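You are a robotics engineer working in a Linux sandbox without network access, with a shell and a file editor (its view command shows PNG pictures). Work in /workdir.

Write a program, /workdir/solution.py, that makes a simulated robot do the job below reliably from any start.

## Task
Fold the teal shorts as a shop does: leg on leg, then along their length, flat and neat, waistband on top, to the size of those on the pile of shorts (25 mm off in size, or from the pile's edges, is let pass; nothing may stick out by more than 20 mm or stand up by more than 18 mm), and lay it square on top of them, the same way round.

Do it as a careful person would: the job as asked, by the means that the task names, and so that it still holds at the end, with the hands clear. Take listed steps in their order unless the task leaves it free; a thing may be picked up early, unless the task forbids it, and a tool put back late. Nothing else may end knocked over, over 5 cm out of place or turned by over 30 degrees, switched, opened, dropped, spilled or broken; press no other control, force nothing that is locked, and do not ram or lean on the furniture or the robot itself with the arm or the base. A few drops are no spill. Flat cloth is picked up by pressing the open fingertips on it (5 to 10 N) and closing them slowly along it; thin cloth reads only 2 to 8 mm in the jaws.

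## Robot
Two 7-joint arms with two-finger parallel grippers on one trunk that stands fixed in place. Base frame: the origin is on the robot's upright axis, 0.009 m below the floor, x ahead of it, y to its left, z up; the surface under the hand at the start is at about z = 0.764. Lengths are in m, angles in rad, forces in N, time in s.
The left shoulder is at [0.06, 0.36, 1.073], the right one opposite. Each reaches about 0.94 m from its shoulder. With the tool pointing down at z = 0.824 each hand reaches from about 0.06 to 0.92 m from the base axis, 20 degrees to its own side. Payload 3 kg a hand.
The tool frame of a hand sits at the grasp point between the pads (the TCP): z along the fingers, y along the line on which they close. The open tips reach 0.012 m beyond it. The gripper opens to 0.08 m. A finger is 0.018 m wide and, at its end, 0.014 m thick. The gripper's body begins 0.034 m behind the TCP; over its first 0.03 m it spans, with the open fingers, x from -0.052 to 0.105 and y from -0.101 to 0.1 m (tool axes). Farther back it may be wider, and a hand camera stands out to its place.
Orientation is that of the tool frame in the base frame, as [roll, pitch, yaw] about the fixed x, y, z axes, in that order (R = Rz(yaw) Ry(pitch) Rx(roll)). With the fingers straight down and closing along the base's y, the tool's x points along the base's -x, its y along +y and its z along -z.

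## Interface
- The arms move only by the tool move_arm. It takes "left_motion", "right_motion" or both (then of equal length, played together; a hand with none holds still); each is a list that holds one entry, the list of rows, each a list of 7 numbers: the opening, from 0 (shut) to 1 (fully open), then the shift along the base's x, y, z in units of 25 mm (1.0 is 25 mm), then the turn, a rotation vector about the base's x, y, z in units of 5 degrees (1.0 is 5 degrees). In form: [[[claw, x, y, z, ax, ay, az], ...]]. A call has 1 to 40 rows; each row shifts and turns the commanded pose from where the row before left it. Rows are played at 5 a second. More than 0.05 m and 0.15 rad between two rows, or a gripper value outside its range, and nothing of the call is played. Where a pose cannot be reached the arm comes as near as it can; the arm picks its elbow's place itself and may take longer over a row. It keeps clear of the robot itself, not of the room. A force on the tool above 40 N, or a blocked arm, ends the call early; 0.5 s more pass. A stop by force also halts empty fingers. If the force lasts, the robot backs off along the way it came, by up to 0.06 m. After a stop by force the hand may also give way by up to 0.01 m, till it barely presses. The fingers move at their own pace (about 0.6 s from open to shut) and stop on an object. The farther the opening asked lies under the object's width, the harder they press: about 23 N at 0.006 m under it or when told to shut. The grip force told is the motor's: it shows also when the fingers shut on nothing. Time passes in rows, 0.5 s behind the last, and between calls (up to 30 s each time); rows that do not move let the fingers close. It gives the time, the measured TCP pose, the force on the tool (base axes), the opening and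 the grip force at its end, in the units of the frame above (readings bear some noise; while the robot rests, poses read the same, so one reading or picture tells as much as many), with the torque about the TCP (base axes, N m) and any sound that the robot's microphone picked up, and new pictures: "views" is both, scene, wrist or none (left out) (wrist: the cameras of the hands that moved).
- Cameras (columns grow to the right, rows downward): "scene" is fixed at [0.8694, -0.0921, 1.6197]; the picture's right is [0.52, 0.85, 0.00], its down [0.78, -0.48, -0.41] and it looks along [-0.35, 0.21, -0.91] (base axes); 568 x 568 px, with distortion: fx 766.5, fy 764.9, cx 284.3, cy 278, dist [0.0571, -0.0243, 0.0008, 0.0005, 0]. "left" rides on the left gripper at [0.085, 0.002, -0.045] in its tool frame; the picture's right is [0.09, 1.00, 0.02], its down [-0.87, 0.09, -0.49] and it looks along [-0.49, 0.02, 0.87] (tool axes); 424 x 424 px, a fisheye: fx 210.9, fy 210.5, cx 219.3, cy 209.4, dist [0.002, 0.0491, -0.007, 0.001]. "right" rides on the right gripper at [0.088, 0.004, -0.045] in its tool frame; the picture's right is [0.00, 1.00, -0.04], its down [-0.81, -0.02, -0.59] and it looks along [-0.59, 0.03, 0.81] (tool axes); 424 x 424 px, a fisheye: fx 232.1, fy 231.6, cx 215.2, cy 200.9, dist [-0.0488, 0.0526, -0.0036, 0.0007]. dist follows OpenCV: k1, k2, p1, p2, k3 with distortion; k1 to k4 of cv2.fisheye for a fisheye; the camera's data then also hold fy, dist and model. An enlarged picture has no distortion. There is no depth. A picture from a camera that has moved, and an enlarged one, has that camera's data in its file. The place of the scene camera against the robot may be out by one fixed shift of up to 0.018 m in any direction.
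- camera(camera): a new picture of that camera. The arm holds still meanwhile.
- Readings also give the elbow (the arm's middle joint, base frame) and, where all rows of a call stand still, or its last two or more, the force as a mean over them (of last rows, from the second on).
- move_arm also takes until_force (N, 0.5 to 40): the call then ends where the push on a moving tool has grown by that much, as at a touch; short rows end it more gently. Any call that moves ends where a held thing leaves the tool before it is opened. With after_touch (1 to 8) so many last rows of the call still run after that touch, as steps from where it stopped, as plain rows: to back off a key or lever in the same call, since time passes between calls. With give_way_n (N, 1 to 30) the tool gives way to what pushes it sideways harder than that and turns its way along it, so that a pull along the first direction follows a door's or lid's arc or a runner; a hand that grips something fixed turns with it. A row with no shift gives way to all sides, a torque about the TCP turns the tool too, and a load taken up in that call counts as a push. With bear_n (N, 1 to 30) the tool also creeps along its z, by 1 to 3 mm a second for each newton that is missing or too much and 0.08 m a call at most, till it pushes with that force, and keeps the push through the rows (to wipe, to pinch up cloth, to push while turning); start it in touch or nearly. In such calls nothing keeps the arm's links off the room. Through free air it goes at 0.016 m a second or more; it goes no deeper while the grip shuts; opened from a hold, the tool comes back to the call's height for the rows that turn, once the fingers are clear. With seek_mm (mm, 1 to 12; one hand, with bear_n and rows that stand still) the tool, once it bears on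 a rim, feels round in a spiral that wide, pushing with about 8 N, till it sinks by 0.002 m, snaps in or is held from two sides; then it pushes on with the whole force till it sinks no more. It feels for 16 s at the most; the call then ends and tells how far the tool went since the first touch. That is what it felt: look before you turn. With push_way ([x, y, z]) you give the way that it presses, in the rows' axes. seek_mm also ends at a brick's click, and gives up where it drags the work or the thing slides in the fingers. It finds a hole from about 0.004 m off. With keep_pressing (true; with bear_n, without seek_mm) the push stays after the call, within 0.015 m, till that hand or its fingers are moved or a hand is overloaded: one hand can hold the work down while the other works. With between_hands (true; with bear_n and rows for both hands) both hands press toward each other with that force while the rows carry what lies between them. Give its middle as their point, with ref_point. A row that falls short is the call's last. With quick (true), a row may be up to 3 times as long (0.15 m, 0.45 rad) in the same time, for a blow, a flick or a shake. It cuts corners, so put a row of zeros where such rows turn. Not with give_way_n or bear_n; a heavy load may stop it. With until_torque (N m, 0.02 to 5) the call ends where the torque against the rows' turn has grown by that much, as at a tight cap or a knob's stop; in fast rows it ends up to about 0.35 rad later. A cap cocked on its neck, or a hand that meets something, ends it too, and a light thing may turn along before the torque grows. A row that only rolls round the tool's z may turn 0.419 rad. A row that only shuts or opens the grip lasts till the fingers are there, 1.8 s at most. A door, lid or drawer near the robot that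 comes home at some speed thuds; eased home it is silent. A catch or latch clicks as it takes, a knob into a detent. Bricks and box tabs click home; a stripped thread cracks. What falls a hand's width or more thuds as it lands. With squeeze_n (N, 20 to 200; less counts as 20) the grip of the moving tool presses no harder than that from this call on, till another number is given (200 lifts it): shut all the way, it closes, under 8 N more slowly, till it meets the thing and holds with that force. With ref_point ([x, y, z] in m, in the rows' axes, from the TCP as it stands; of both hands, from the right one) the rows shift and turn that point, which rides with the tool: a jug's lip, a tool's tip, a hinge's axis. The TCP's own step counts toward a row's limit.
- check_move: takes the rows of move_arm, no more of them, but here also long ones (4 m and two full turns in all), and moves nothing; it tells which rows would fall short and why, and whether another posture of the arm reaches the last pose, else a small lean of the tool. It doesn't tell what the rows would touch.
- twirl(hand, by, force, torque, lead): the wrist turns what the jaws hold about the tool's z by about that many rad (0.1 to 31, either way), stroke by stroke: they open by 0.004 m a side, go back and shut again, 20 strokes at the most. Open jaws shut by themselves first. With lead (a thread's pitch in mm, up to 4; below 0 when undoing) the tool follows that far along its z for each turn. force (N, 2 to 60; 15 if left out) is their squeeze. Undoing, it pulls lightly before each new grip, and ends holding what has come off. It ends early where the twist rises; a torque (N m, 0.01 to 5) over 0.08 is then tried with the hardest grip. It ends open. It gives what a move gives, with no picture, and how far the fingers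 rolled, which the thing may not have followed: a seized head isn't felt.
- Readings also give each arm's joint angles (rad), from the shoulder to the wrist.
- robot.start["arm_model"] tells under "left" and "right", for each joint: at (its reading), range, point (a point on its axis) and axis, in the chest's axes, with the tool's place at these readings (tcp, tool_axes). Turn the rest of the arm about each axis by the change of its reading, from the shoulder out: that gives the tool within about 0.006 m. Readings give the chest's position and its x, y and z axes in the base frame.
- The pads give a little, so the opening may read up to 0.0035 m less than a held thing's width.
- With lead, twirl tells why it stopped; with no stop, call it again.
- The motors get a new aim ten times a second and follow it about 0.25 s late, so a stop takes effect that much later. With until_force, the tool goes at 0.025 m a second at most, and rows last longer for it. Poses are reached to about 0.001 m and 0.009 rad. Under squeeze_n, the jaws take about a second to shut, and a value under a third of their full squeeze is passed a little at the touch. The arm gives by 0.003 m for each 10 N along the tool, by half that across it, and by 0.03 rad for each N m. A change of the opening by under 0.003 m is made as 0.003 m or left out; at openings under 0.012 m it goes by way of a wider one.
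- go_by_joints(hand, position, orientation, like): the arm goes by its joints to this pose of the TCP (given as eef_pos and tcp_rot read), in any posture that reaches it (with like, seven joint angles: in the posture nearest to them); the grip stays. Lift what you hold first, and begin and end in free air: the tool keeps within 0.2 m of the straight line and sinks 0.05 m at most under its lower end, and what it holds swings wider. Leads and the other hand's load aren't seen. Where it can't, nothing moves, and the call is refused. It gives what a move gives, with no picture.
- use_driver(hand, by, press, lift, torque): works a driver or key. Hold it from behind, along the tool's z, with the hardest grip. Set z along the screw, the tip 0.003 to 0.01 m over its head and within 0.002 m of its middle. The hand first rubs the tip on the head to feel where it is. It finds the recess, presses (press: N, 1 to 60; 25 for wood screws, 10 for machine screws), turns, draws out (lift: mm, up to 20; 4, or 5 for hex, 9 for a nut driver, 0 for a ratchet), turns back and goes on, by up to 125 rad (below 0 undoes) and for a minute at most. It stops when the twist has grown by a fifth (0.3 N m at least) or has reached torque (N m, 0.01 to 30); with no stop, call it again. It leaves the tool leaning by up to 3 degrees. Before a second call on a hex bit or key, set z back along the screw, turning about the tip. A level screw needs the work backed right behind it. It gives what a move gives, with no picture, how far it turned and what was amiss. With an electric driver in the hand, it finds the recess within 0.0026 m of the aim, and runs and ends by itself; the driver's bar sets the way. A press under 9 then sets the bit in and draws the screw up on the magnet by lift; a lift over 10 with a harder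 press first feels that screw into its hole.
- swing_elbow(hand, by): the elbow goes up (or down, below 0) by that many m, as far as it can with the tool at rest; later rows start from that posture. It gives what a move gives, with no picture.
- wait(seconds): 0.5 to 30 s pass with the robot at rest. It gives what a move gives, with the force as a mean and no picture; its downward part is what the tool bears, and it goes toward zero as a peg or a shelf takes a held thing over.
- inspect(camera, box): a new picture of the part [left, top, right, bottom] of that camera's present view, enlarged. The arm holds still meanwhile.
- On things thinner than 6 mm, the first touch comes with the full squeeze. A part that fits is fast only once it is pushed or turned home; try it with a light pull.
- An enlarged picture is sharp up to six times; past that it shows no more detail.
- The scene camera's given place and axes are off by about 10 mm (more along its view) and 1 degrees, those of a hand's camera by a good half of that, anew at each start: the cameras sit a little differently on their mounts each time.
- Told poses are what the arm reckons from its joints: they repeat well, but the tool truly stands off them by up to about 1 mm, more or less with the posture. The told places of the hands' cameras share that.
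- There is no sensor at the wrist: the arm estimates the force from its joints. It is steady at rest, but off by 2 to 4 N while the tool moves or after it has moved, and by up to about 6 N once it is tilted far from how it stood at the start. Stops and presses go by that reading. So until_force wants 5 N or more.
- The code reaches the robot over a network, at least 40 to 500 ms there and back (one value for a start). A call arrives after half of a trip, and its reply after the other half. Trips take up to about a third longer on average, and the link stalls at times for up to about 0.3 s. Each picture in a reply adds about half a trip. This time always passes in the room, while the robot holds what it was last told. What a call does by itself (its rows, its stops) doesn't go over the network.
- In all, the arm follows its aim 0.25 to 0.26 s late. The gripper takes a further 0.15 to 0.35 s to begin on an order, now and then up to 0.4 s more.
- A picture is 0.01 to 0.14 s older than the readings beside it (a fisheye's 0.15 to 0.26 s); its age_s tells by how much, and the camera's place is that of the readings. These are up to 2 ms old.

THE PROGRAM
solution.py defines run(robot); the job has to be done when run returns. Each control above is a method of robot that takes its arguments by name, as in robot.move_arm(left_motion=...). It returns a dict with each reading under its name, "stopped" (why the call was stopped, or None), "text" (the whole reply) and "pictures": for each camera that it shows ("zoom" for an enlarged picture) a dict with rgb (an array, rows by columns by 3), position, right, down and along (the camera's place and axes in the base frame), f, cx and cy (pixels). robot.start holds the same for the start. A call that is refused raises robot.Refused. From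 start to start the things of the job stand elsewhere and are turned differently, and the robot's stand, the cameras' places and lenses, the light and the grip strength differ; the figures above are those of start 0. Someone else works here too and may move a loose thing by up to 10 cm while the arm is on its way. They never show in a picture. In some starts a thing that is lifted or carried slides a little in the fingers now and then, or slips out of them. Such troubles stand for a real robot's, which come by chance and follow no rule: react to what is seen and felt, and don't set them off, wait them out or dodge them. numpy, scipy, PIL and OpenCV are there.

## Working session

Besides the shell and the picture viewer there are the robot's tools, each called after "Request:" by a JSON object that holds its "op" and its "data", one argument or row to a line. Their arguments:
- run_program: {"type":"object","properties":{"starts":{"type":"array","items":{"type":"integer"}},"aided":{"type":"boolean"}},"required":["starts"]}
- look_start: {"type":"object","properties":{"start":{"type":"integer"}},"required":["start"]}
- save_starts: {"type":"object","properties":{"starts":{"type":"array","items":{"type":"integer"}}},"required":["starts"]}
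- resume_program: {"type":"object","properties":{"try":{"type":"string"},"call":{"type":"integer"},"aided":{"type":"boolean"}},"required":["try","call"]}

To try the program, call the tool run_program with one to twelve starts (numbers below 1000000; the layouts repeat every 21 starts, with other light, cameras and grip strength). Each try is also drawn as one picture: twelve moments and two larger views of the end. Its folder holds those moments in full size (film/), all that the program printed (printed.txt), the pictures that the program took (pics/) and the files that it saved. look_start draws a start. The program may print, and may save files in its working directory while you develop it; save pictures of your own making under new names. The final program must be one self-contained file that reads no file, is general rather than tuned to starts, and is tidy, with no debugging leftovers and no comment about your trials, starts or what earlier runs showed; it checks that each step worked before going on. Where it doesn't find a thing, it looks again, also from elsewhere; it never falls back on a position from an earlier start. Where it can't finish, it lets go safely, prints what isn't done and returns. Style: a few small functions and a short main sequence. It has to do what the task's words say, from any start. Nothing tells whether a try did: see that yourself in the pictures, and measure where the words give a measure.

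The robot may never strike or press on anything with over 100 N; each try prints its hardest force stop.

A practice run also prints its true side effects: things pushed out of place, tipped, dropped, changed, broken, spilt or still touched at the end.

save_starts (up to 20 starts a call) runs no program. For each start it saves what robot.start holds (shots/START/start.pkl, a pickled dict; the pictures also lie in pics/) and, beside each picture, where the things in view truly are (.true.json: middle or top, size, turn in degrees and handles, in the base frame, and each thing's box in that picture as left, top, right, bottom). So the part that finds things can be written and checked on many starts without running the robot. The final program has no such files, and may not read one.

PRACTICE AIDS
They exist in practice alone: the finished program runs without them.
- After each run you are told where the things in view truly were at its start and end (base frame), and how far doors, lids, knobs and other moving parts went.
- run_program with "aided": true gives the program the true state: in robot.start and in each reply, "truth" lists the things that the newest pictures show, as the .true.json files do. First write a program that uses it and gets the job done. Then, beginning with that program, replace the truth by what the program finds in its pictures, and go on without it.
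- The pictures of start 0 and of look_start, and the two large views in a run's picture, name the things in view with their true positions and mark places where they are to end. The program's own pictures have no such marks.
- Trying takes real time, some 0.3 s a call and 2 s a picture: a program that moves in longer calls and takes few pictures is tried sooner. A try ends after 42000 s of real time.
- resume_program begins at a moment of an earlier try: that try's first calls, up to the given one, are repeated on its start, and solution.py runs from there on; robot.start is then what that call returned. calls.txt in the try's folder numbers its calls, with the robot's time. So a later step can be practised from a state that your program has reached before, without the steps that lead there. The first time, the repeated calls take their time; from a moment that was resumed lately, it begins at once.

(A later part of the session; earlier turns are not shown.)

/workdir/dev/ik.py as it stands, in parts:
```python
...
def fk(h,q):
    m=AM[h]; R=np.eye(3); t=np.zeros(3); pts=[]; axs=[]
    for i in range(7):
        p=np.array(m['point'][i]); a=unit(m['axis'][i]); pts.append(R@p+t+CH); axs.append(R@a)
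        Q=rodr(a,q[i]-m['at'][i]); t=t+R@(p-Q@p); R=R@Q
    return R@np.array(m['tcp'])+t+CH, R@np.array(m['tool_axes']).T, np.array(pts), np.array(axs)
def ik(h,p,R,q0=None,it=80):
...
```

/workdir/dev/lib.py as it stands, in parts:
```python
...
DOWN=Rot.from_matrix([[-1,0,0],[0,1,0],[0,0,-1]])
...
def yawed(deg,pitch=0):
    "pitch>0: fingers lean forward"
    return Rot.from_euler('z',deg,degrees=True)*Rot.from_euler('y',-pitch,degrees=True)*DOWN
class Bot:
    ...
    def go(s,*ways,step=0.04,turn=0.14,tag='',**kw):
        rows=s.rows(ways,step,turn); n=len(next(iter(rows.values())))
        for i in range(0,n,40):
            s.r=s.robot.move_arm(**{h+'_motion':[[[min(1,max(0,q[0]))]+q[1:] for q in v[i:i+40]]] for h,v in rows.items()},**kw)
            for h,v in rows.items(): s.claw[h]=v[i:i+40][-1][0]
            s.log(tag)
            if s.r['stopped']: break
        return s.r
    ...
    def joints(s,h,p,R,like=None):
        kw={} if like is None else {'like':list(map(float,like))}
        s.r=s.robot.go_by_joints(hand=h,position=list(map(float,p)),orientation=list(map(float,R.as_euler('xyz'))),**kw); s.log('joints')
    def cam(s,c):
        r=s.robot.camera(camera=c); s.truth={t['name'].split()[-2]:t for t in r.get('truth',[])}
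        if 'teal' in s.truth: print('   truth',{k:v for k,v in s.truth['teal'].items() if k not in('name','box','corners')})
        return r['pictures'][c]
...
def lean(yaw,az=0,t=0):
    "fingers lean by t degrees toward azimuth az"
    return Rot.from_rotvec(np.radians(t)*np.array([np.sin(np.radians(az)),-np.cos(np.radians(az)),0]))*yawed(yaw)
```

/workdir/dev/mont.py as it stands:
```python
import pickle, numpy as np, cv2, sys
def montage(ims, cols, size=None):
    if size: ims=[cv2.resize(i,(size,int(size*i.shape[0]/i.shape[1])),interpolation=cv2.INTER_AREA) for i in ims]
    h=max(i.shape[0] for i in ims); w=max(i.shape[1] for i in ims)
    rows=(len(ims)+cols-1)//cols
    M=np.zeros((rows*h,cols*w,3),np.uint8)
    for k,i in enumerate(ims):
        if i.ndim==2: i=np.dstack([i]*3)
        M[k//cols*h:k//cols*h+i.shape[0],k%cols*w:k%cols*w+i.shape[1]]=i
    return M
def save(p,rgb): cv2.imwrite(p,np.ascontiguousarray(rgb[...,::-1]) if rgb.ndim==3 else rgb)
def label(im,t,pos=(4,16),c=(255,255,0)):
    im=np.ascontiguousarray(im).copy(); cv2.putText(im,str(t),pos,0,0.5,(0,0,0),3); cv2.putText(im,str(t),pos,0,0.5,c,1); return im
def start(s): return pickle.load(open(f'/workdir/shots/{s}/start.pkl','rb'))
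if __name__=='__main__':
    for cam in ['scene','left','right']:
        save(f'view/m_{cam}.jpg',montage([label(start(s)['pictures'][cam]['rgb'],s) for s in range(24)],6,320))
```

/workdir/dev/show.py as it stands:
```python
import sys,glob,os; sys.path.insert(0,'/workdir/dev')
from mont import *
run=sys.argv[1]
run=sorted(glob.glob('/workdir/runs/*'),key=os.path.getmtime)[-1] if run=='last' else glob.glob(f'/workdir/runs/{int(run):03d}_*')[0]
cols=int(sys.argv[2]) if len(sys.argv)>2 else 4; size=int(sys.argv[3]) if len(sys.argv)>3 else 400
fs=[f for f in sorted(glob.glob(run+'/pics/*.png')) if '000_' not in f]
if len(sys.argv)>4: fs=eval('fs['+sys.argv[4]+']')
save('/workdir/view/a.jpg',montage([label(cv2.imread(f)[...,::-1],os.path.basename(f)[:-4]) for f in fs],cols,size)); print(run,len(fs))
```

View /workdir/view/a.jpg

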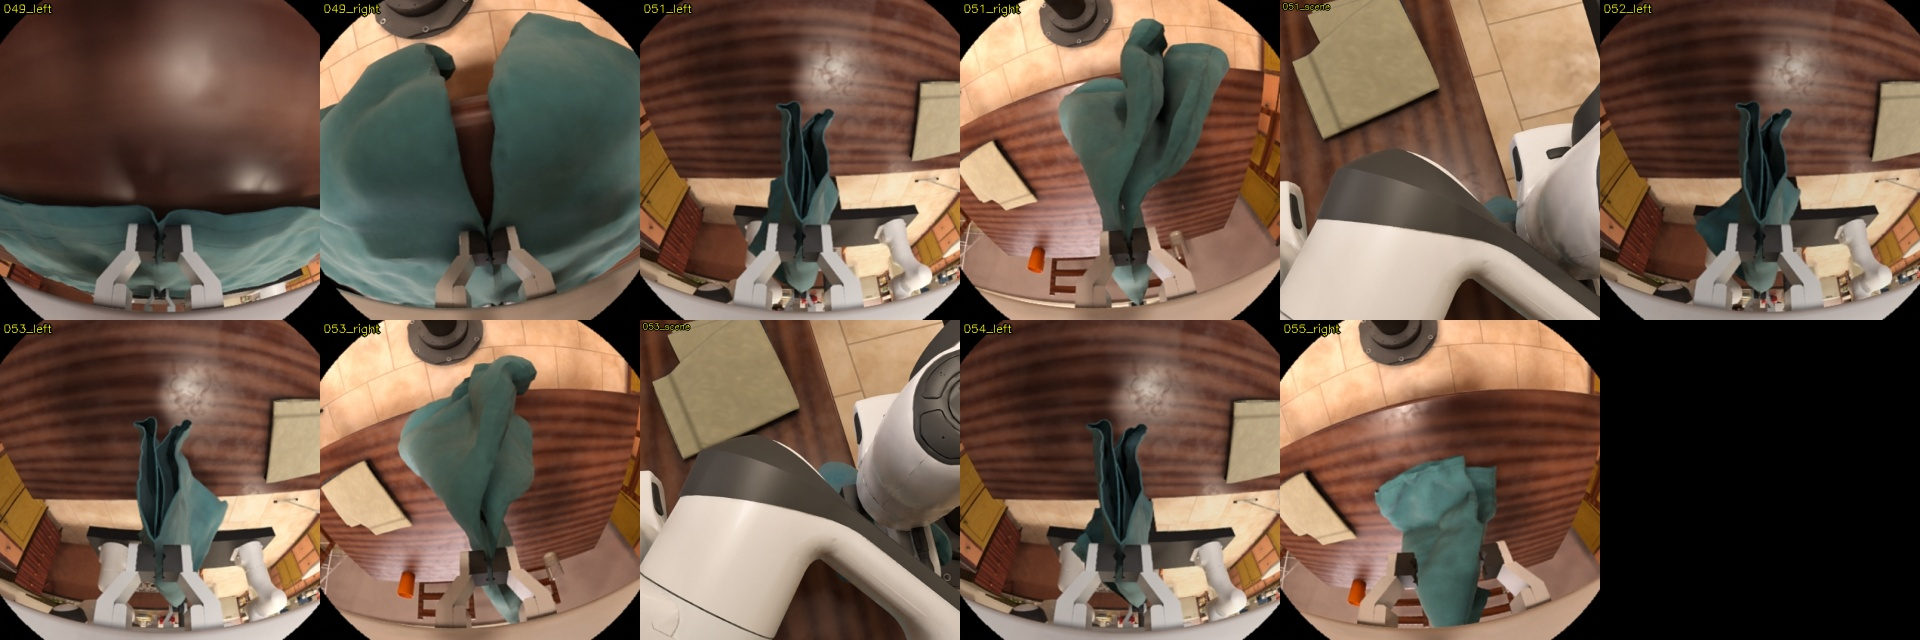

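```bash
cd /workdir; python3 - <<'E'
import sys; sys.path.insert(0,'dev')
from ik import *
for q1 in [0.3,0.6,0.9,1.2,1.5,1.8,2.1,2.4]:
  for q2 in [0.5,-0.5]:
    q,e=ik('left',np.array([.77,.18,.9]),yawed(-179),[q1,q2,-q1*0.8,1.3,q2,1.3,-2.5]); print(q.round(2),round(e,3),fk('left',q)[2][3].round(3))
E
cat > solution.py <<'E'
import sys; sys.path.insert(0,'/workdir/dev')
from lib import *
def run(robot):
    b=Bot(robot); zt=0.746
    b.cam('left')
    n=np.array(b.truth['teal']['neck']); w=np.array([n[0]-0.018,n[1],zt]); c=np.array([n[0]-0.272,n[1]-0.008,zt])
    b.joints('left',w+[0,0,.15],yawed(-179),like=[-0.3,1.2,1.2,1.3,-1.1,1.4,-2.4]); print(b.r['left_joint angles'],b.r['left_elbow'])
    b.go({'left':(w+[0,0,.1],None,0.5),'right':(c+[0,0,.1],DOWN,0.5)},{'left':(w+[0,0,.03],),'right':(c+[0,0,.03],)},{'left':(w+[0,0,.0145],),'right':(c+[0,0,.0145],),'n':3})
    b.go({'left':(None,None,0),'right':(None,None,0),'n':2},views='wrist')
    b.go({'left':(w+[0,0,.15],),'right':(c+[0,0,.15],)},{'left':(w+[0,-0.05,.33],),'right':(c+[0,-0.05,.33],)},
         {'left':(w+[0,-0.15,.33],),'right':(c+[0,-0.15,.33],)},{'left':(w+[0,0.15,.035],),'right':(c+[0,0.15,.035],lean(0,90,15))},views='both')
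    print(b.r['left_joint angles'],b.r['left_elbow'])
    b.cam('left')
    b.go({'right':(None,None,0.5),'n':1},{'right':(c+[0,0.14,.1],)},{'right':([0.6,0.0,1.05],yawed(60))},views='both')
E
```

```text
[ 0.42  0.77 -0.23  1.38  0.19  1.01 -2.97] 0.0 [0.322 0.264 1.244]
[ 0.47  0.78 -0.3   1.38  0.25  1.01 -3.  ] 0.0 [0.319 0.255 1.242]
[ 0.56  0.81 -0.43  1.38  0.36  1.03 -3.06] 0.0 [0.316 0.24  1.237]
[ 0.65  0.84 -0.55  1.37  0.47  1.06 -3.11] 0.0 [0.312 0.224 1.231]
[ 0.68  0.86 -0.6   1.37  0.51  1.07 -3.13] 0.0 [0.31  0.218 1.228]
[ 0.75  0.9  -0.71  1.36  0.61  1.1  -3.17] 0.0 [0.307 0.205 1.22 ]
[ 0.77  0.92 -0.74  1.36  0.64  1.11 -3.19] 0.0 [0.306 0.201 1.217]
[ 2.82 -0.96 -2.31  1.35 -0.73  1.15 -2.53] 0.0 [0.355 0.394 1.208]
[ 0.82  0.96 -0.83  1.35  0.73  1.15 -3.22] 0.0 [0.303 0.19  1.209]
[ 2.79 -0.99 -2.26  1.35 -0.78  1.17 -2.51] 0.0 [0.357 0.399 1.204]
[ 0.84  0.98 -0.87  1.35  0.77  1.16 -3.24] 0.0 [0.302 0.185 1.205]
[ 2.78 -1.01 -2.22  1.34 -0.81  1.18 -2.5 ] 0.0 [0.358 0.404 1.2  ]
[ 0.83  0.97 -0.86  1.35  0.75  1.16 -3.23] 0.0 [0.303 0.187 1.206]
[ 2.77 -1.01 -2.22  1.34 -0.82  1.18 -2.5 ] 0.0 [0.358 0.404 1.199]
[ 2.86 -0.92 -2.38  1.35 -0.66  1.12 -2.56] 0.0 [0.353 0.385 1.216]
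[ 2.8  -0.98 -2.27  1.35 -0.77  1.16 -2.51] 0.0 [0.356 0.399 1.205]
```

Request:
{"op": "resume_program", "data": {
  "try": "013_start1",
  "call": 30,
  "aided": true
}}

```text
start 1: the program ran to its end; ended at 71 s after 7 calls; force stops 0; side effects: teal shorts is still touched; picture: runs/018_start1/film.png
truly, at the start (base frame, m): teal shorts middle [0.695, 0.125, 0.778], its own corners (two of the hem, then the upper outer ends) [[0.644, 0.16, 0.747], [0.673, 0.052, 0.747], [0.651, 0.033, 0.772], [0.601, 0.159, 0.751]], the middle of its top edge [0.694, 0.039, 0.791], 19% lying open; folded beige shorts middle [0.712, -0.297, 0.769]; folded blue shorts middle [0.708, -0.304, 0.754]
truly, at the end (base frame, m): teal shorts middle [0.699, 0.056, 0.85], its own corners (two of the hem, then the upper outer ends) [[0.577, -0.022, 0.747], [0.596, 0.029, 0.747], [0.839, 0.119, 0.942], [0.861, 0.038, 0.928]], the middle of its top edge [0.786, 0.05, 1.076], 25% lying open
   truth {'centre': [0.567, 0.173, 0.734], 'top_z': 0.776, 'own_corners': [[0.45, -0.085, 0.642], [0.403, 0.421, 0.665], [0.78, 0.354, 0.761], [0.79, -0.002, 0.769]], 'lies_open': 0.75, 'neck': [0.789, 0.182, 0.751]}
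[3|55.1] joints l:[0.7711, 0.1817, 0.8961] F[-1.9, 0.9, 0.3] q7 -2.4 w0.0403 g0.0 r:[0.4501, -0.0999, 1.0015] F[1.0, 0.9, 0.3] q7 0.8 w0.0401 g0.1  
[-0.457, 1.161, 1.14, 1.316, -1.042, 1.299, -2.435] [0.3661, 0.4269, 1.1669]
[10|58.6]  l:[0.7713, 0.1819, 0.7616] F[-2.9, 0.9, 4.9] q7 -2.4 w0.0403 g0.0 r:[0.5164, 0.1744, 0.7607] F[0.5, 1.6, 3.8] q7 0.6 w0.0401 g0.0  
[41|65.5]  l:[0.7709, 0.1814, 0.762] F[-4.0, -0.2, 4.7] q7 -2.4 w0.0036 g14.1 r:[0.5168, 0.1736, 0.7608] F[3.5, 1.1, 2.9] q7 0.5 w0.0026 g37.3  
[59|68.7]  l:[0.7704, 0.0506, 1.0742] F[-3.3, 0.0, 1.3] q7 -2.5 w0.0036 g14.2 r:[0.5163, 0.024, 1.074] F[2.8, 1.7, -1.3] q7 0.6 w0.0026 g36.8  ['left hand out of reach, approached as far as the arm can: row 12 (row 12: the arm would meet the other arm; short by 0.018 m and 0.0 rad)']
[0.147, 1.145, 1.093, 0.48, -0.962, 1.745, -2.548] [0.3501, 0.243, 1.1688]
   truth {'centre': [0.579, 0.047, 0.93], 'top_z': 1.076, 'own_corners': [[0.437, 0.062, 0.763], [0.459, 0.101, 0.766], [0.786, 0.069, 0.905], [0.777, 0.024, 0.893]], 'lies_open': 0.16, 'neck': [0.786, 0.05, 1.076]}
[70|70.7]  l:[0.7708, 0.0498, 1.0739] F[-2.1, -1.3, -1.4] q7 -2.6 w0.0036 g14.3 r:[0.5169, 0.0349, 1.0659] F[0.7, 1.3, 1.2] q7 0.6 w0.0396 g0.1  ['right hand out of reach, approached as far as the arm can: row 2 (row 2: the arm would meet the other arm; short by 0.023 m and 0.0 rad)']
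```

```bash
cd /workdir; python3 dev/show.py last 4 400 2:; tail -9 runs/018*/calls.txt
```

```text
/workdir/runs/018_start1 8
29 50.0 s move_arm
30 50.4 s camera
31 50.7 s camera
32 55.1 s go_by_joints
33 58.6 s move_arm
34 65.5 s move_arm
35 68.7 s move_arm
36 69.1 s camera
37 70.7 s move_arm
```

View /workdir/view/a.jpg

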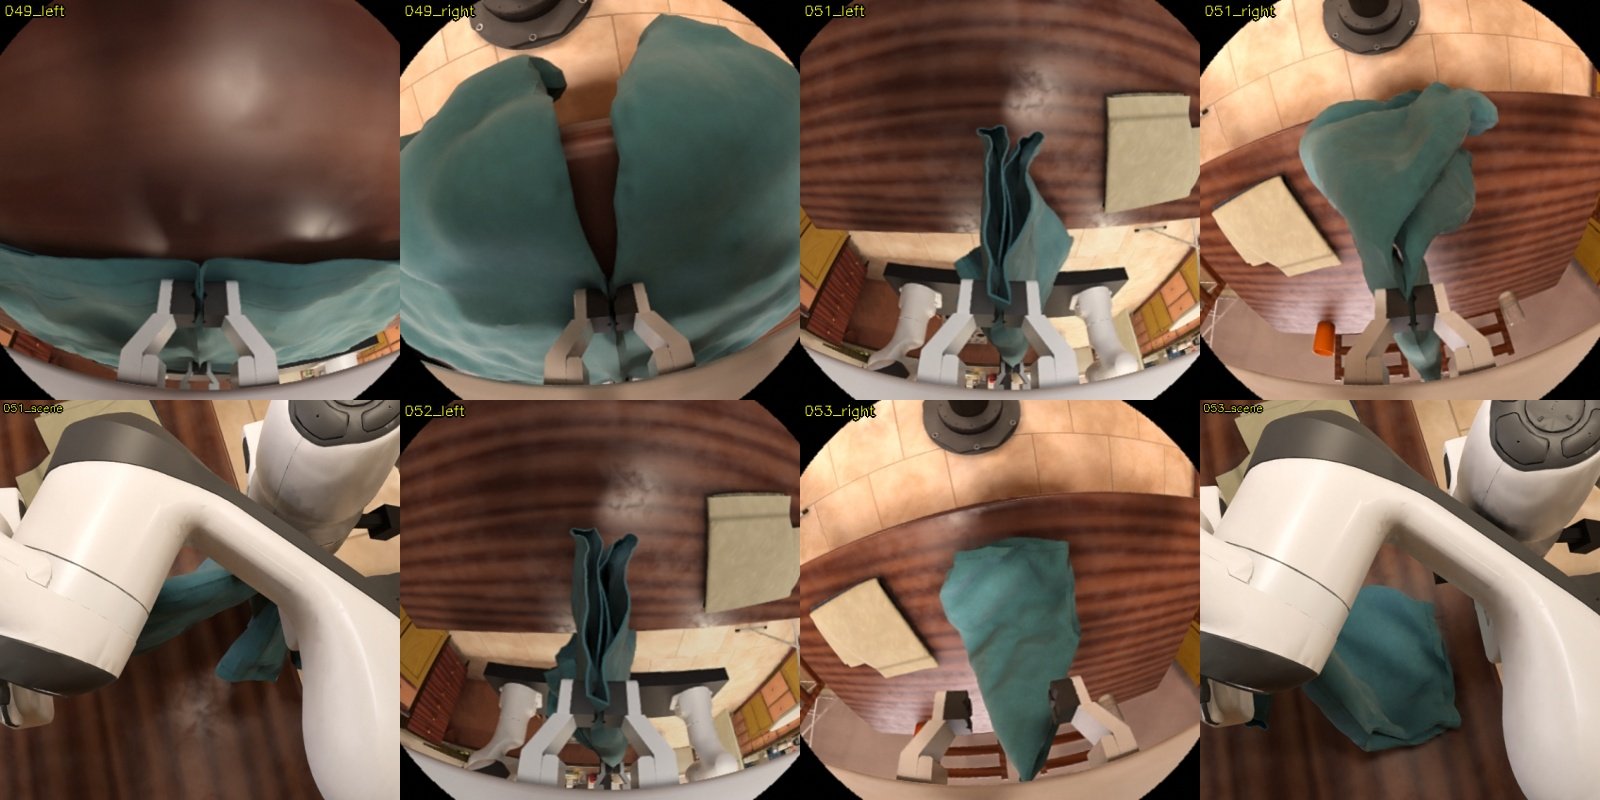

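```bash
cd /workdir && ls && cat dev/lib.py && cat solution.py && cat dev/show.py dev/mont.py && ls runs
```

```text
dev
pics
runs
shots
solution.py
start0
view
import numpy as np, cv2, time, pickle
from scipy.spatial.transform import Rotation as Rot
HANDS=('left','right')
DOWN=Rot.from_matrix([[-1,0,0],[0,1,0],[0,0,-1]])
def project(pic,P):
    d=np.asarray(P,float)-pic['position']
    x,y,z=d@pic['right'],d@pic['down'],d@pic['along']
    k=pic.get('dist'); fy=pic.get('fy',pic['f'])
    if pic.get('model')=='fisheye':
        r=np.hypot(x,y)+1e-9; t=np.arctan2(r,z)
        s=t*(1+k[0]*t**2+k[1]*t**4+k[2]*t**6+k[3]*t**8)/r
        u,v=x*s,y*s; ok=t<1.3
    else:
        ok=z>1e-3; z=np.where(ok,z,1); u,v=x/z,y/z
        if k is not None:
            q=u*u+v*v; ok=ok&(q<1); s=1+k[0]*q+k[1]*q*q+k[4]*q**3
            u,v=u*s+2*k[2]*u*v+k[3]*(q+2*u*u), v*s+k[2]*(q+2*v*v)+2*k[3]*u*v
    return np.stack([np.where(ok,u*pic['f']+pic['cx'],-1e4),np.where(ok,v*fy+pic['cy'],-1e4)],-1)
def rays(pic,uv):
    uv=np.asarray(uv,float).reshape(-1,1,2)
    K=np.array([[pic['f'],0,pic['cx']],[0,pic.get('fy',pic['f']),pic['cy']],[0,0,1]])
    if pic.get('model')=='fisheye': n=cv2.fisheye.undistortPoints(uv,K,np.asarray(pic['dist'],float))
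    else: n=cv2.undistortPoints(uv,K,np.asarray(pic.get('dist',np.zeros(5)),float))
    n=n.reshape(-1,2)
    d=n[:,:1]*pic['right']+n[:,1:]*pic['down']+pic['along']
    return d/np.linalg.norm(d,axis=1,keepdims=True)
def on_plane(pic,uv,z):
    d=rays(pic,uv); return pic['position']+d*((z-pic['position'][2])/d[:,2:])
def ortho(pic,z,x=(0.3,1.3),y=(-0.7,0.9),res=0.002):
    "up = +x, left = +y"
    X,Y=np.meshgrid(np.arange(x[1],x[0],-res),np.arange(y[1],y[0],-res),indexing='ij')
    uv=project(pic,np.stack([X,Y,np.full_like(X,z)],-1)).astype(np.float32)
    return cv2.remap(np.ascontiguousarray(pic['rgb']),uv[...,0],uv[...,1],cv2.INTER_CUBIC)
def grid(im,x,y,res,step=0.1):
    im=np.ascontiguousarray(im)
    for a in np.arange(np.ceil(x[0]/step)*step,x[1],step):
        for b in np.arange(np.ceil(y[0]/step)*step,y[1],step):
            cv2.drawMarker(im,(int((y[1]-b)/res),int((x[1]-a)/res)),(255,255,255),0,5)
        cv2.putText(im,f'{a:.2f}',(2,int((x[1]-a)/res)),0,0.4,(255,255,0))
    for b in np.arange(np.ceil(y[0]/step)*step,y[1],step): cv2.putText(im,f'{b:.2f}',(int((y[1]-b)/res)-10,12),0,0.4,(255,255,0))
    return im
def loadpic(p):
    import json
    d={k:(np.array(v) if isinstance(v,list) else v) for k,v in json.load(open(p[:-4]+'.json')).items()}
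    d['rgb']=np.ascontiguousarray(cv2.imread(p)[...,::-1]); return d
def unit(v): v=np.asarray(v,float); return v/(np.linalg.norm(v)+1e-12)
def tool(point,jaw):
    z=unit(point); y=unit(np.asarray(jaw,float)-z*(z@jaw)); return Rot.from_matrix(np.stack([np.cross(y,z),y,z],1))
def yawed(deg,pitch=0):
    "pitch>0: fingers lean forward"
    return Rot.from_euler('z',deg,degrees=True)*Rot.from_euler('y',-pitch,degrees=True)*DOWN
class Bot:
    def __init__(s,robot):
        s.robot=robot; s.r=robot.start; s.t0=time.time()
        if 'left_eef_pos' not in s.r: s.r=robot.wait(seconds=0.5)
        s.claw={h:(0.0 if s.r[h+'_gripper_force']>5 else min(1,s.r[h+'_width']/0.08)) for h in HANDS}
    def pos(s,h): return np.array(s.r[h+'_eef_pos'])
    def rot(s,h): return Rot.from_euler('xyz',s.r[h+'_tcp_rot'])
    def log(s,t=''):
        r=s.r; print(f"[{time.time()-s.t0:.0f}|{r['t']}] {t}",' '.join(f"{h[0]}:{np.round(r[h+'_eef_pos'],4).tolist()} F{r[h+'_contact_force']} q7 {r[h+'_joint angles'][6]:.1f} w{r[h+'_width']} g{r[h+'_gripper_force']}" for h in HANDS),(r['stopped'] or '')[:110],[l for l in r['text'].split('\n') if not l.startswith(('left_','right_','t:','chest','stopped','left joints','right joints'))] or '',flush=True)
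    def rows(s,ways,step,turn):
        hands=[h for h in HANDS if any(h in w for w in ways)]
        cur={h:(s.pos(h),s.rot(h),s.claw[h]) for h in hands}; rows={h:[] for h in hands}
        for w in ways:
            d={}
            for h in hands:
                g=tuple(w.get(h,()))+(None,)*3
                g=tuple(c if a is None else a for a,c in zip(g,cur[h]))
                d[h]=(np.asarray(g[0],float)-cur[h][0],(g[1]*cur[h][1].inv()).as_rotvec(),cur[h][2],g[2]); cur[h]=(np.asarray(g[0],float),g[1],g[2])
            n=w.get('n') or max(1,*[int(np.ceil(max(np.linalg.norm(a)/w.get('step',step),np.linalg.norm(b)/turn))) for a,b,_,_ in d.values()])
            for h,(a,b,c0,c1) in d.items():
                rows[h]+=[[float(c0+(c1-c0)*(i+1)/n),*map(float,a/n/0.025),*map(float,np.degrees(b)/n/5)] for i in range(n)]
        return rows
    def go(s,*ways,step=0.04,turn=0.14,tag='',**kw):
        rows=s.rows(ways,step,turn); n=len(next(iter(rows.values())))
        for i in range(0,n,40):
            s.r=s.robot.move_arm(**{h+'_motion':[[[min(1,max(0,q[0]))]+q[1:] for q in v[i:i+40]]] for h,v in rows.items()},**kw)
            for h,v in rows.items(): s.claw[h]=v[i:i+40][-1][0]
            s.log(tag)
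            if s.r['stopped']: break
        return s.r
    def check(s,*ways):
        rows=s.rows(ways,0.1,0.4)
        print(s.robot.check_move(**{h+'_motion':[v] for h,v in rows.items()})['text'])
    def joints(s,h,p,R,like=None):
        kw={} if like is None else {'like':list(map(float,like))}
        s.r=s.robot.go_by_joints(hand=h,position=list(map(float,p)),orientation=list(map(float,R.as_euler('xyz'))),**kw); s.log('joints')
    def cam(s,c):
        r=s.robot.camera(camera=c); s.truth={t['name'].split()[-2]:t for t in r.get('truth',[])}
        if 'teal' in s.truth: print('   truth',{k:v for k,v in s.truth['teal'].items() if k not in('name','box','corners')})
        return r['pictures'][c]
    def zoom(s,c,pic,P,r):
        d=np.asarray(P)+r*np.array([[1,0,0],[-1,0,0],[0,1,0],[0,-1,0],[0,0,1],[0,0,-1]]); uv=project(pic,d)
        n=pic['rgb'].shape[0]
        box=np.clip(np.r_[uv.min(0),uv.max(0)],0,n).round().astype(int).tolist()
        return s.robot.inspect(camera=c,box=box)['pictures']['zoom']
def which(robot):
    import os
    return int(os.getcwd().split('start')[-1].split('_')[0])
def upright(pic,target,span=0.8,n=400,w=None):
    w=w or n
    d=np.asarray(target)-pic['position']; a=unit(d); r=unit(np.cross(a,[0,0,1])); dn=np.cross(a,r)
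    U,V=np.meshgrid((np.arange(w)-w/2)*span/n,(np.arange(n)-n/2)*span/n)
    uv=project(pic,target+U[...,None]*r+V[...,None]*dn).astype(np.float32)
    return cv2.remap(np.ascontiguousarray(pic['rgb']),uv[...,0],uv[...,1],cv2.INTER_CUBIC)
def lean(yaw,az=0,t=0):
    "fingers lean by t degrees toward azimuth az"
    return Rot.from_rotvec(np.radians(t)*np.array([np.sin(np.radians(az)),-np.cos(np.radians(az)),0]))*yawed(yaw)
import sys; sys.path.insert(0,'/workdir/dev')
from lib import *
def run(robot):
    b=Bot(robot); zt=0.746
    b.cam('left')
    n=np.array(b.truth['teal']['neck']); w=np.array([n[0]-0.018,n[1],zt]); c=np.array([n[0]-0.272,n[1]-0.008,zt])
    b.joints('left',w+[0,0,.15],yawed(-179),like=[-0.3,1.2,1.2,1.3,-1.1,1.4,-2.4]); print(b.r['left_joint angles'],b.r['left_elbow'])
    b.go({'left':(w+[0,0,.1],None,0.5),'right':(c+[0,0,.1],DOWN,0.5)},{'left':(w+[0,0,.03],),'right':(c+[0,0,.03],)},{'left':(w+[0,0,.0145],),'right':(c+[0,0,.0145],),'n':3})
    b.go({'left':(None,None,0),'right':(None,None,0),'n':2},views='wrist')
    b.go({'left':(w+[0,0,.15],),'right':(c+[0,0,.15],)},{'left':(w+[0,-0.05,.33],),'right':(c+[0,-0.05,.33],)},
         {'left':(w+[0,-0.15,.33],),'right':(c+[0,-0.15,.33],)},{'left':(w+[0,0.15,.035],),'right':(c+[0,0.15,.035],lean(0,90,15))},views='both')
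    print(b.r['left_joint angles'],b.r['left_elbow'])
    b.cam('left')
    b.go({'right':(None,None,0.5),'n':1},{'right':(c+[0,0.14,.1],)},{'right':([0.6,0.0,1.05],yawed(60))},views='both')
import sys,glob,os; sys.path.insert(0,'/workdir/dev')
from mont import *
run=sys.argv[1]
run=sorted(glob.glob('/workdir/runs/*'),key=os.path.getmtime)[-1] if run=='last' else glob.glob(f'/workdir/runs/{int(run):03d}_*')[0]
cols=int(sys.argv[2]) if len(sys.argv)>2 else 4; size=int(sys.argv[3]) if len(sys.argv)>3 else 400
fs=[f for f in sorted(glob.glob(run+'/pics/*.png')) if '000_' not in f]
if len(sys.argv)>4: fs=eval('fs['+sys.argv[4]+']')
save('/workdir/view/a.jpg',montage([label(cv2.imread(f)[...,::-1],os.path.basename(f)[:-4]) for f in fs],cols,size)); print(run,len(fs))
import pickle, numpy as np, cv2, sys
def montage(ims, cols, size=None):
    if size: ims=[cv2.resize(i,(size,int(size*i.shape[0]/i.shape[1])),interpolation=cv2.INTER_AREA) for i in ims]
    h=max(i.shape[0] for i in ims); w=max(i.shape[1] for i in ims)
    rows=(len(ims)+cols-1)//cols
    M=np.zeros((rows*h,cols*w,3),np.uint8)
    for k,i in enumerate(ims):
        if i.ndim==2: i=np.dstack([i]*3)
        M[k//cols*h:k//cols*h+i.shape[0],k%cols*w:k%cols*w+i.shape[1]]=i
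    return M
def save(p,rgb): cv2.imwrite(p,np.ascontiguousarray(rgb[...,::-1]) if rgb.ndim==3 else rgb)
def label(im,t,pos=(4,16),c=(255,255,0)):
    im=np.ascontiguousarray(im).copy(); cv2.putText(im,str(t),pos,0,0.5,(0,0,0),3); cv2.putText(im,str(t),pos,0,0.5,c,1); return im
def start(s): return pickle.load(open(f'/workdir/shots/{s}/start.pkl','rb'))
if __name__=='__main__':
    for cam in ['scene','left','right']:
        save(f'view/m_{cam}.jpg',montage([label(start(s)['pictures'][cam]['rgb'],s) for s in range(24)],6,320))
004_start0
005_start0
006_start1
006_start22
006_start43
007_start1
008_start1
009_start1
010_start1
011_start1
012_start1
013_start1
014_start1
015_start1
016_start1
017_start1
018_start1
```

View /workdir/start0/pics/000_scene.png

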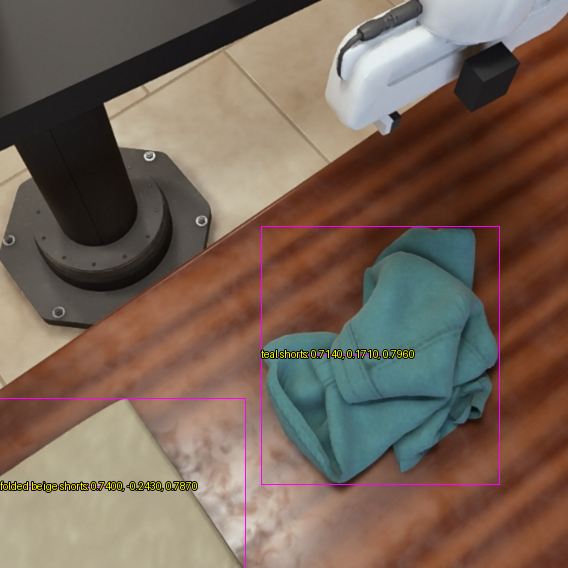

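```bash
cd /workdir && ls runs/013_start1 runs/013_start1/pics runs/013_start1/film view; cat runs/013_start1/calls.txt | cut -c1-200; cat shots/1/pics/*left*.true.json | head -c 4000
```

```text
runs/013_start1:
calls.txt
film
film.png
pics
printed.txt
solution.py

runs/013_start1/film:
00_38s.png
01_45s.png
02_45s.png
03_50s.png
04_55s.png
05_55s.png
06_60s.png
07_60s.png
08_61s.png
09_62s.png
10_62s.png
11_63s.png

runs/013_start1/pics:
035_right.json
035_right.png
038_left.json
038_left.png
040_left.json
040_left.png
040_right.json
040_right.png
040_scene.json
040_scene.png
041_left.json
041_left.png
045_left.json
045_left.png
045_right.json
045_right.png
045_scene.json
045_scene.png
046_left.json
046_left.png
046_right.json
046_right.png
046_scene.json
046_scene.png
047_left.json
047_left.png
047_right.json
047_right.png
047_scene.json
047_scene.png
048_left.json
048_left.png

view:
a.jpg
b.jpg
m_left.jpg
m_right.jpg
m_scene.jpg
1 0.1 s camera
2 3.7 s move_arm
3 5.8 s move_arm
4 8.4 s move_arm
5 12.4 s move_arm
6 12.5 s camera
7 14.9 s move_arm
8 15.1 s camera
9 17.9 s move_arm
10 18.0 s camera
11 18.3 s camera
12 21.9 s move_arm
13 24.1 s wait
14 24.3 s camera
15 24.6 s camera
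16 24.8 s camera
17 25.1 s camera
18 25.3 s camera
19 25.6 s camera
20 27.3 s move_arm
21 30.8 s move_arm
22 31.1 s camera
23 33.6 s move_arm
24 37.7 s move_arm
25 38.0 s camera
26 44.8 s move_arm
27 44.9 s camera
28 46.7 s move_arm
29 50.0 s move_arm
30 50.4 s camera
31 55.4 s move_arm
32 57.6 s move_arm
33 60.1 s move_arm
34 61.2 s move_arm
35 62.3 s move_arm
36 62.8 s camera
{"time_s": 0.0, "things": [{"name": "teal shorts", "centre": [0.695, 0.125, 0.778], "corners": [[0.587, 0.235, 0.756], [0.617, -0.008, 0.763], [0.776, -0.021, 0.789], [0.744, 0.223, 0.761]], "top_z": 0.841, "own_corners": [[0.644, 0.16, 0.747], [0.673, 0.052, 0.747], [0.651, 0.033, 0.772], [0.601, 0.159, 0.751]], "lies_open": 0.19, "neck": [0.694, 0.039, 0.791], "box": [94, 113, 250, 221]}, {"name": "folded beige shorts", "centre": [0.712, -0.297, 0.769], "corners": [[0.554, -0.192, 0.775], [0.617, -0.456, 0.769], [0.81, -0.435, 0.777], [0.811, -0.127, 0.775]], "top_z": 0.778, "box": [-33, 105, 89, 228]}, {"name": "folded blue shorts", "centre": [0.708, -0.304, 0.754], "corners": [[0.557, -0.193, 0.76], [0.608, -0.457, 0.746], [0.799, -0.446, 0.761], [0.815, -0.139, 0.76]], "top_z": 0.761, "box": [-32, 105, 88, 212]}]}
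```

```bash
cd /workdir && python dev/show.py 13 4 400; cat runs/013_start1/solution.py; cat runs/012_start1/solution.py; cat runs/006_start1/solution.py; cat runs/008_start1/solution.py
```

```text
/workdir/runs/013_start1 16
import sys; sys.path.insert(0,'/workdir/dev')
from lib import *
def run(robot):
    b=Bot(robot); b.claw={'left':0,'right':0}; zt=0.746
    def both(x,z,pitch,**k):
        return {'left':([x,0.365,z],yawed(0,pitch)*Rot.from_euler('z',-90,degrees=True)),'right':([x,0.015,z],yawed(20,pitch)*Rot.from_euler('z',-70,degrees=True)),**k}
    b.go(both(0.36,1.31,0),both(0.36,0.84,0),both(0.6,0.81,0),both(0.76,0.79,15))
    b.cam('left')
    b.go({'left':(None,None,0.5),'right':(None,None,0.5),'n':1},both(0.78,zt+0.12,15))
    b.go({'left':([0.6,0.25,1.1],yawed(0,-10)),'right':([0.45,-0.1,1.0],yawed(0,0))},views='both')
    b.cam('left')
    n=np.array(b.truth['teal']['neck']); w=np.array([n[0]-0.02,n[1],zt]); c=np.array([n[0]-0.262,n[1]-0.008,zt])
    b.go({'left':(w+[0,0,.1],yawed(180),0.6),'right':(c+[0,0,.1],DOWN,0.6)},{'left':(w+[0,0,.035],),'right':(c+[0,0,.035],)})
    b.go({'left':(),'right':(),'n':8},bear_n=7)
    b.go({'left':(None,None,0),'right':(None,None,0),'n':8},bear_n=7,views='both')
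    b.go({'left':(w+[0,0,.15],),'right':(c+[0,0,.15],)},views='both')
    b.go({'left':(w+[0,0,.36],),'right':(c+[0,0,.36],)},views='both')
    b.cam('left')
import sys; sys.path.insert(0,'/workdir/dev')
from lib import *
def run(robot):
    b=Bot(robot); b.claw={'left':0,'right':0}; zt=0.746
    def both(x,z,pitch,**k):
        return {'left':([x,0.345,z],yawed(0,pitch)*Rot.from_euler('z',-90,degrees=True)),'right':([x,-0.005,z],yawed(20,pitch)*Rot.from_euler('z',-70,degrees=True)),**k}
    b.go(both(0.84,1.26,55),both(0.85,1.2,55),both(0.72,1.0,30),both(0.56,zt+0.025,0))
    b.go({'right':(None,None,0.6),'n':1},{'right':([0.55,-0.03,zt+0.1],)})
    b.go({'right':([0.55,-0.2,1.0],),'left':([0.56,0.28,zt+0.12],)},{'left':([0.56,0.16,zt+0.17],yawed(0))},{'left':([0.56,0.05,zt+0.12],yawed(-60))},{'left':([0.56,-0.02,zt+0.035],yawed(-90))},views='both')
    b.go({'left':(None,None,0.6),'n':1},{'left':([0.56,0.0,zt+0.12],)},{'left':([0.56,0.25,zt+0.25],)},views='both')
    b.cam('left')
import sys; sys.path.insert(0,'/workdir/dev')
from lib import *
def run(robot):
    b=Bot(robot); s=which(robot); print(time.ctime())
    b.cam('left'); T=b.truth['teal']; zt=T['top_z']-0.095
    c=np.array(T['own_corners'])
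    if s==1:
        p=c[2]+[0.012,0.006,0]; op=0.45
    elif s==22:
        p=c[3]+[0.008,-0.006,0]; op=0.4
    else:
        p=np.array(T['centre'])+[0.02,0,0.03]; op=0.6
    b.go({'left':([p[0],p[1],zt+0.13],DOWN,op),'right':([0.5,-0.2,1.2],yawed(70,60))},{'left':(p+[0,0,0.035],)})
    b.go({'left':([p[0],p[1],zt],)},step=0.005,until_force=5,views='wrist')
    b.go({'left':(None,None,0),'n':4},views='wrist')
    b.go({'left':(b.pos('left')+[0,0,0.2],)},{'left':([0.55,0.25,1.42],yawed(0,10))},step=0.048)
    b.cam('right')
    b.go({'left':([0.55,0.25,1.45],yawed(0,15)*Rot.from_euler('z',-60,degrees=True))})
    b.cam('right')
    b.go({'left':([0.55,0.25,1.45],yawed(0,15)*Rot.from_euler('z',-120,degrees=True))})
    b.cam('right');b.cam('left'); print(time.ctime())
import sys; sys.path.insert(0,'/workdir/dev')
from lib import *
def run(robot):
    b=Bot(robot); b.claw['left']=0
    b.go({'left':([0.55,0.25,1.44],yawed(0,15)*Rot.from_euler('z',-45,degrees=True)),'right':([0.54,0.08,1.09],yawed(80,70))})
    b.r=robot.wait(seconds=1.5)
    C=[]
    for i in range(6):
        b.cam('right'); C.append(b.truth['teal']['own_corners'][3])
    c=np.mean(C,0)
    b.go({'right':(c+[0,0.018,0.01],)},step=0.02,views='wrist')
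    b.go({'right':(None,None,0),'n':1},views='wrist')
    b.cam('right')
    b.go({'left':([0.55,0.33,1.33],yawed(0,15)*Rot.from_euler('z',-90,degrees=True)),'right':([0.55,0.03,1.33],yawed(30,15)*Rot.from_euler('z',-60,degrees=True))},views='both')
    b.go({'left':([0.55,0.42,1.33],)},step=0.005,until_force=5,views='both')
    b.cam('right')
```

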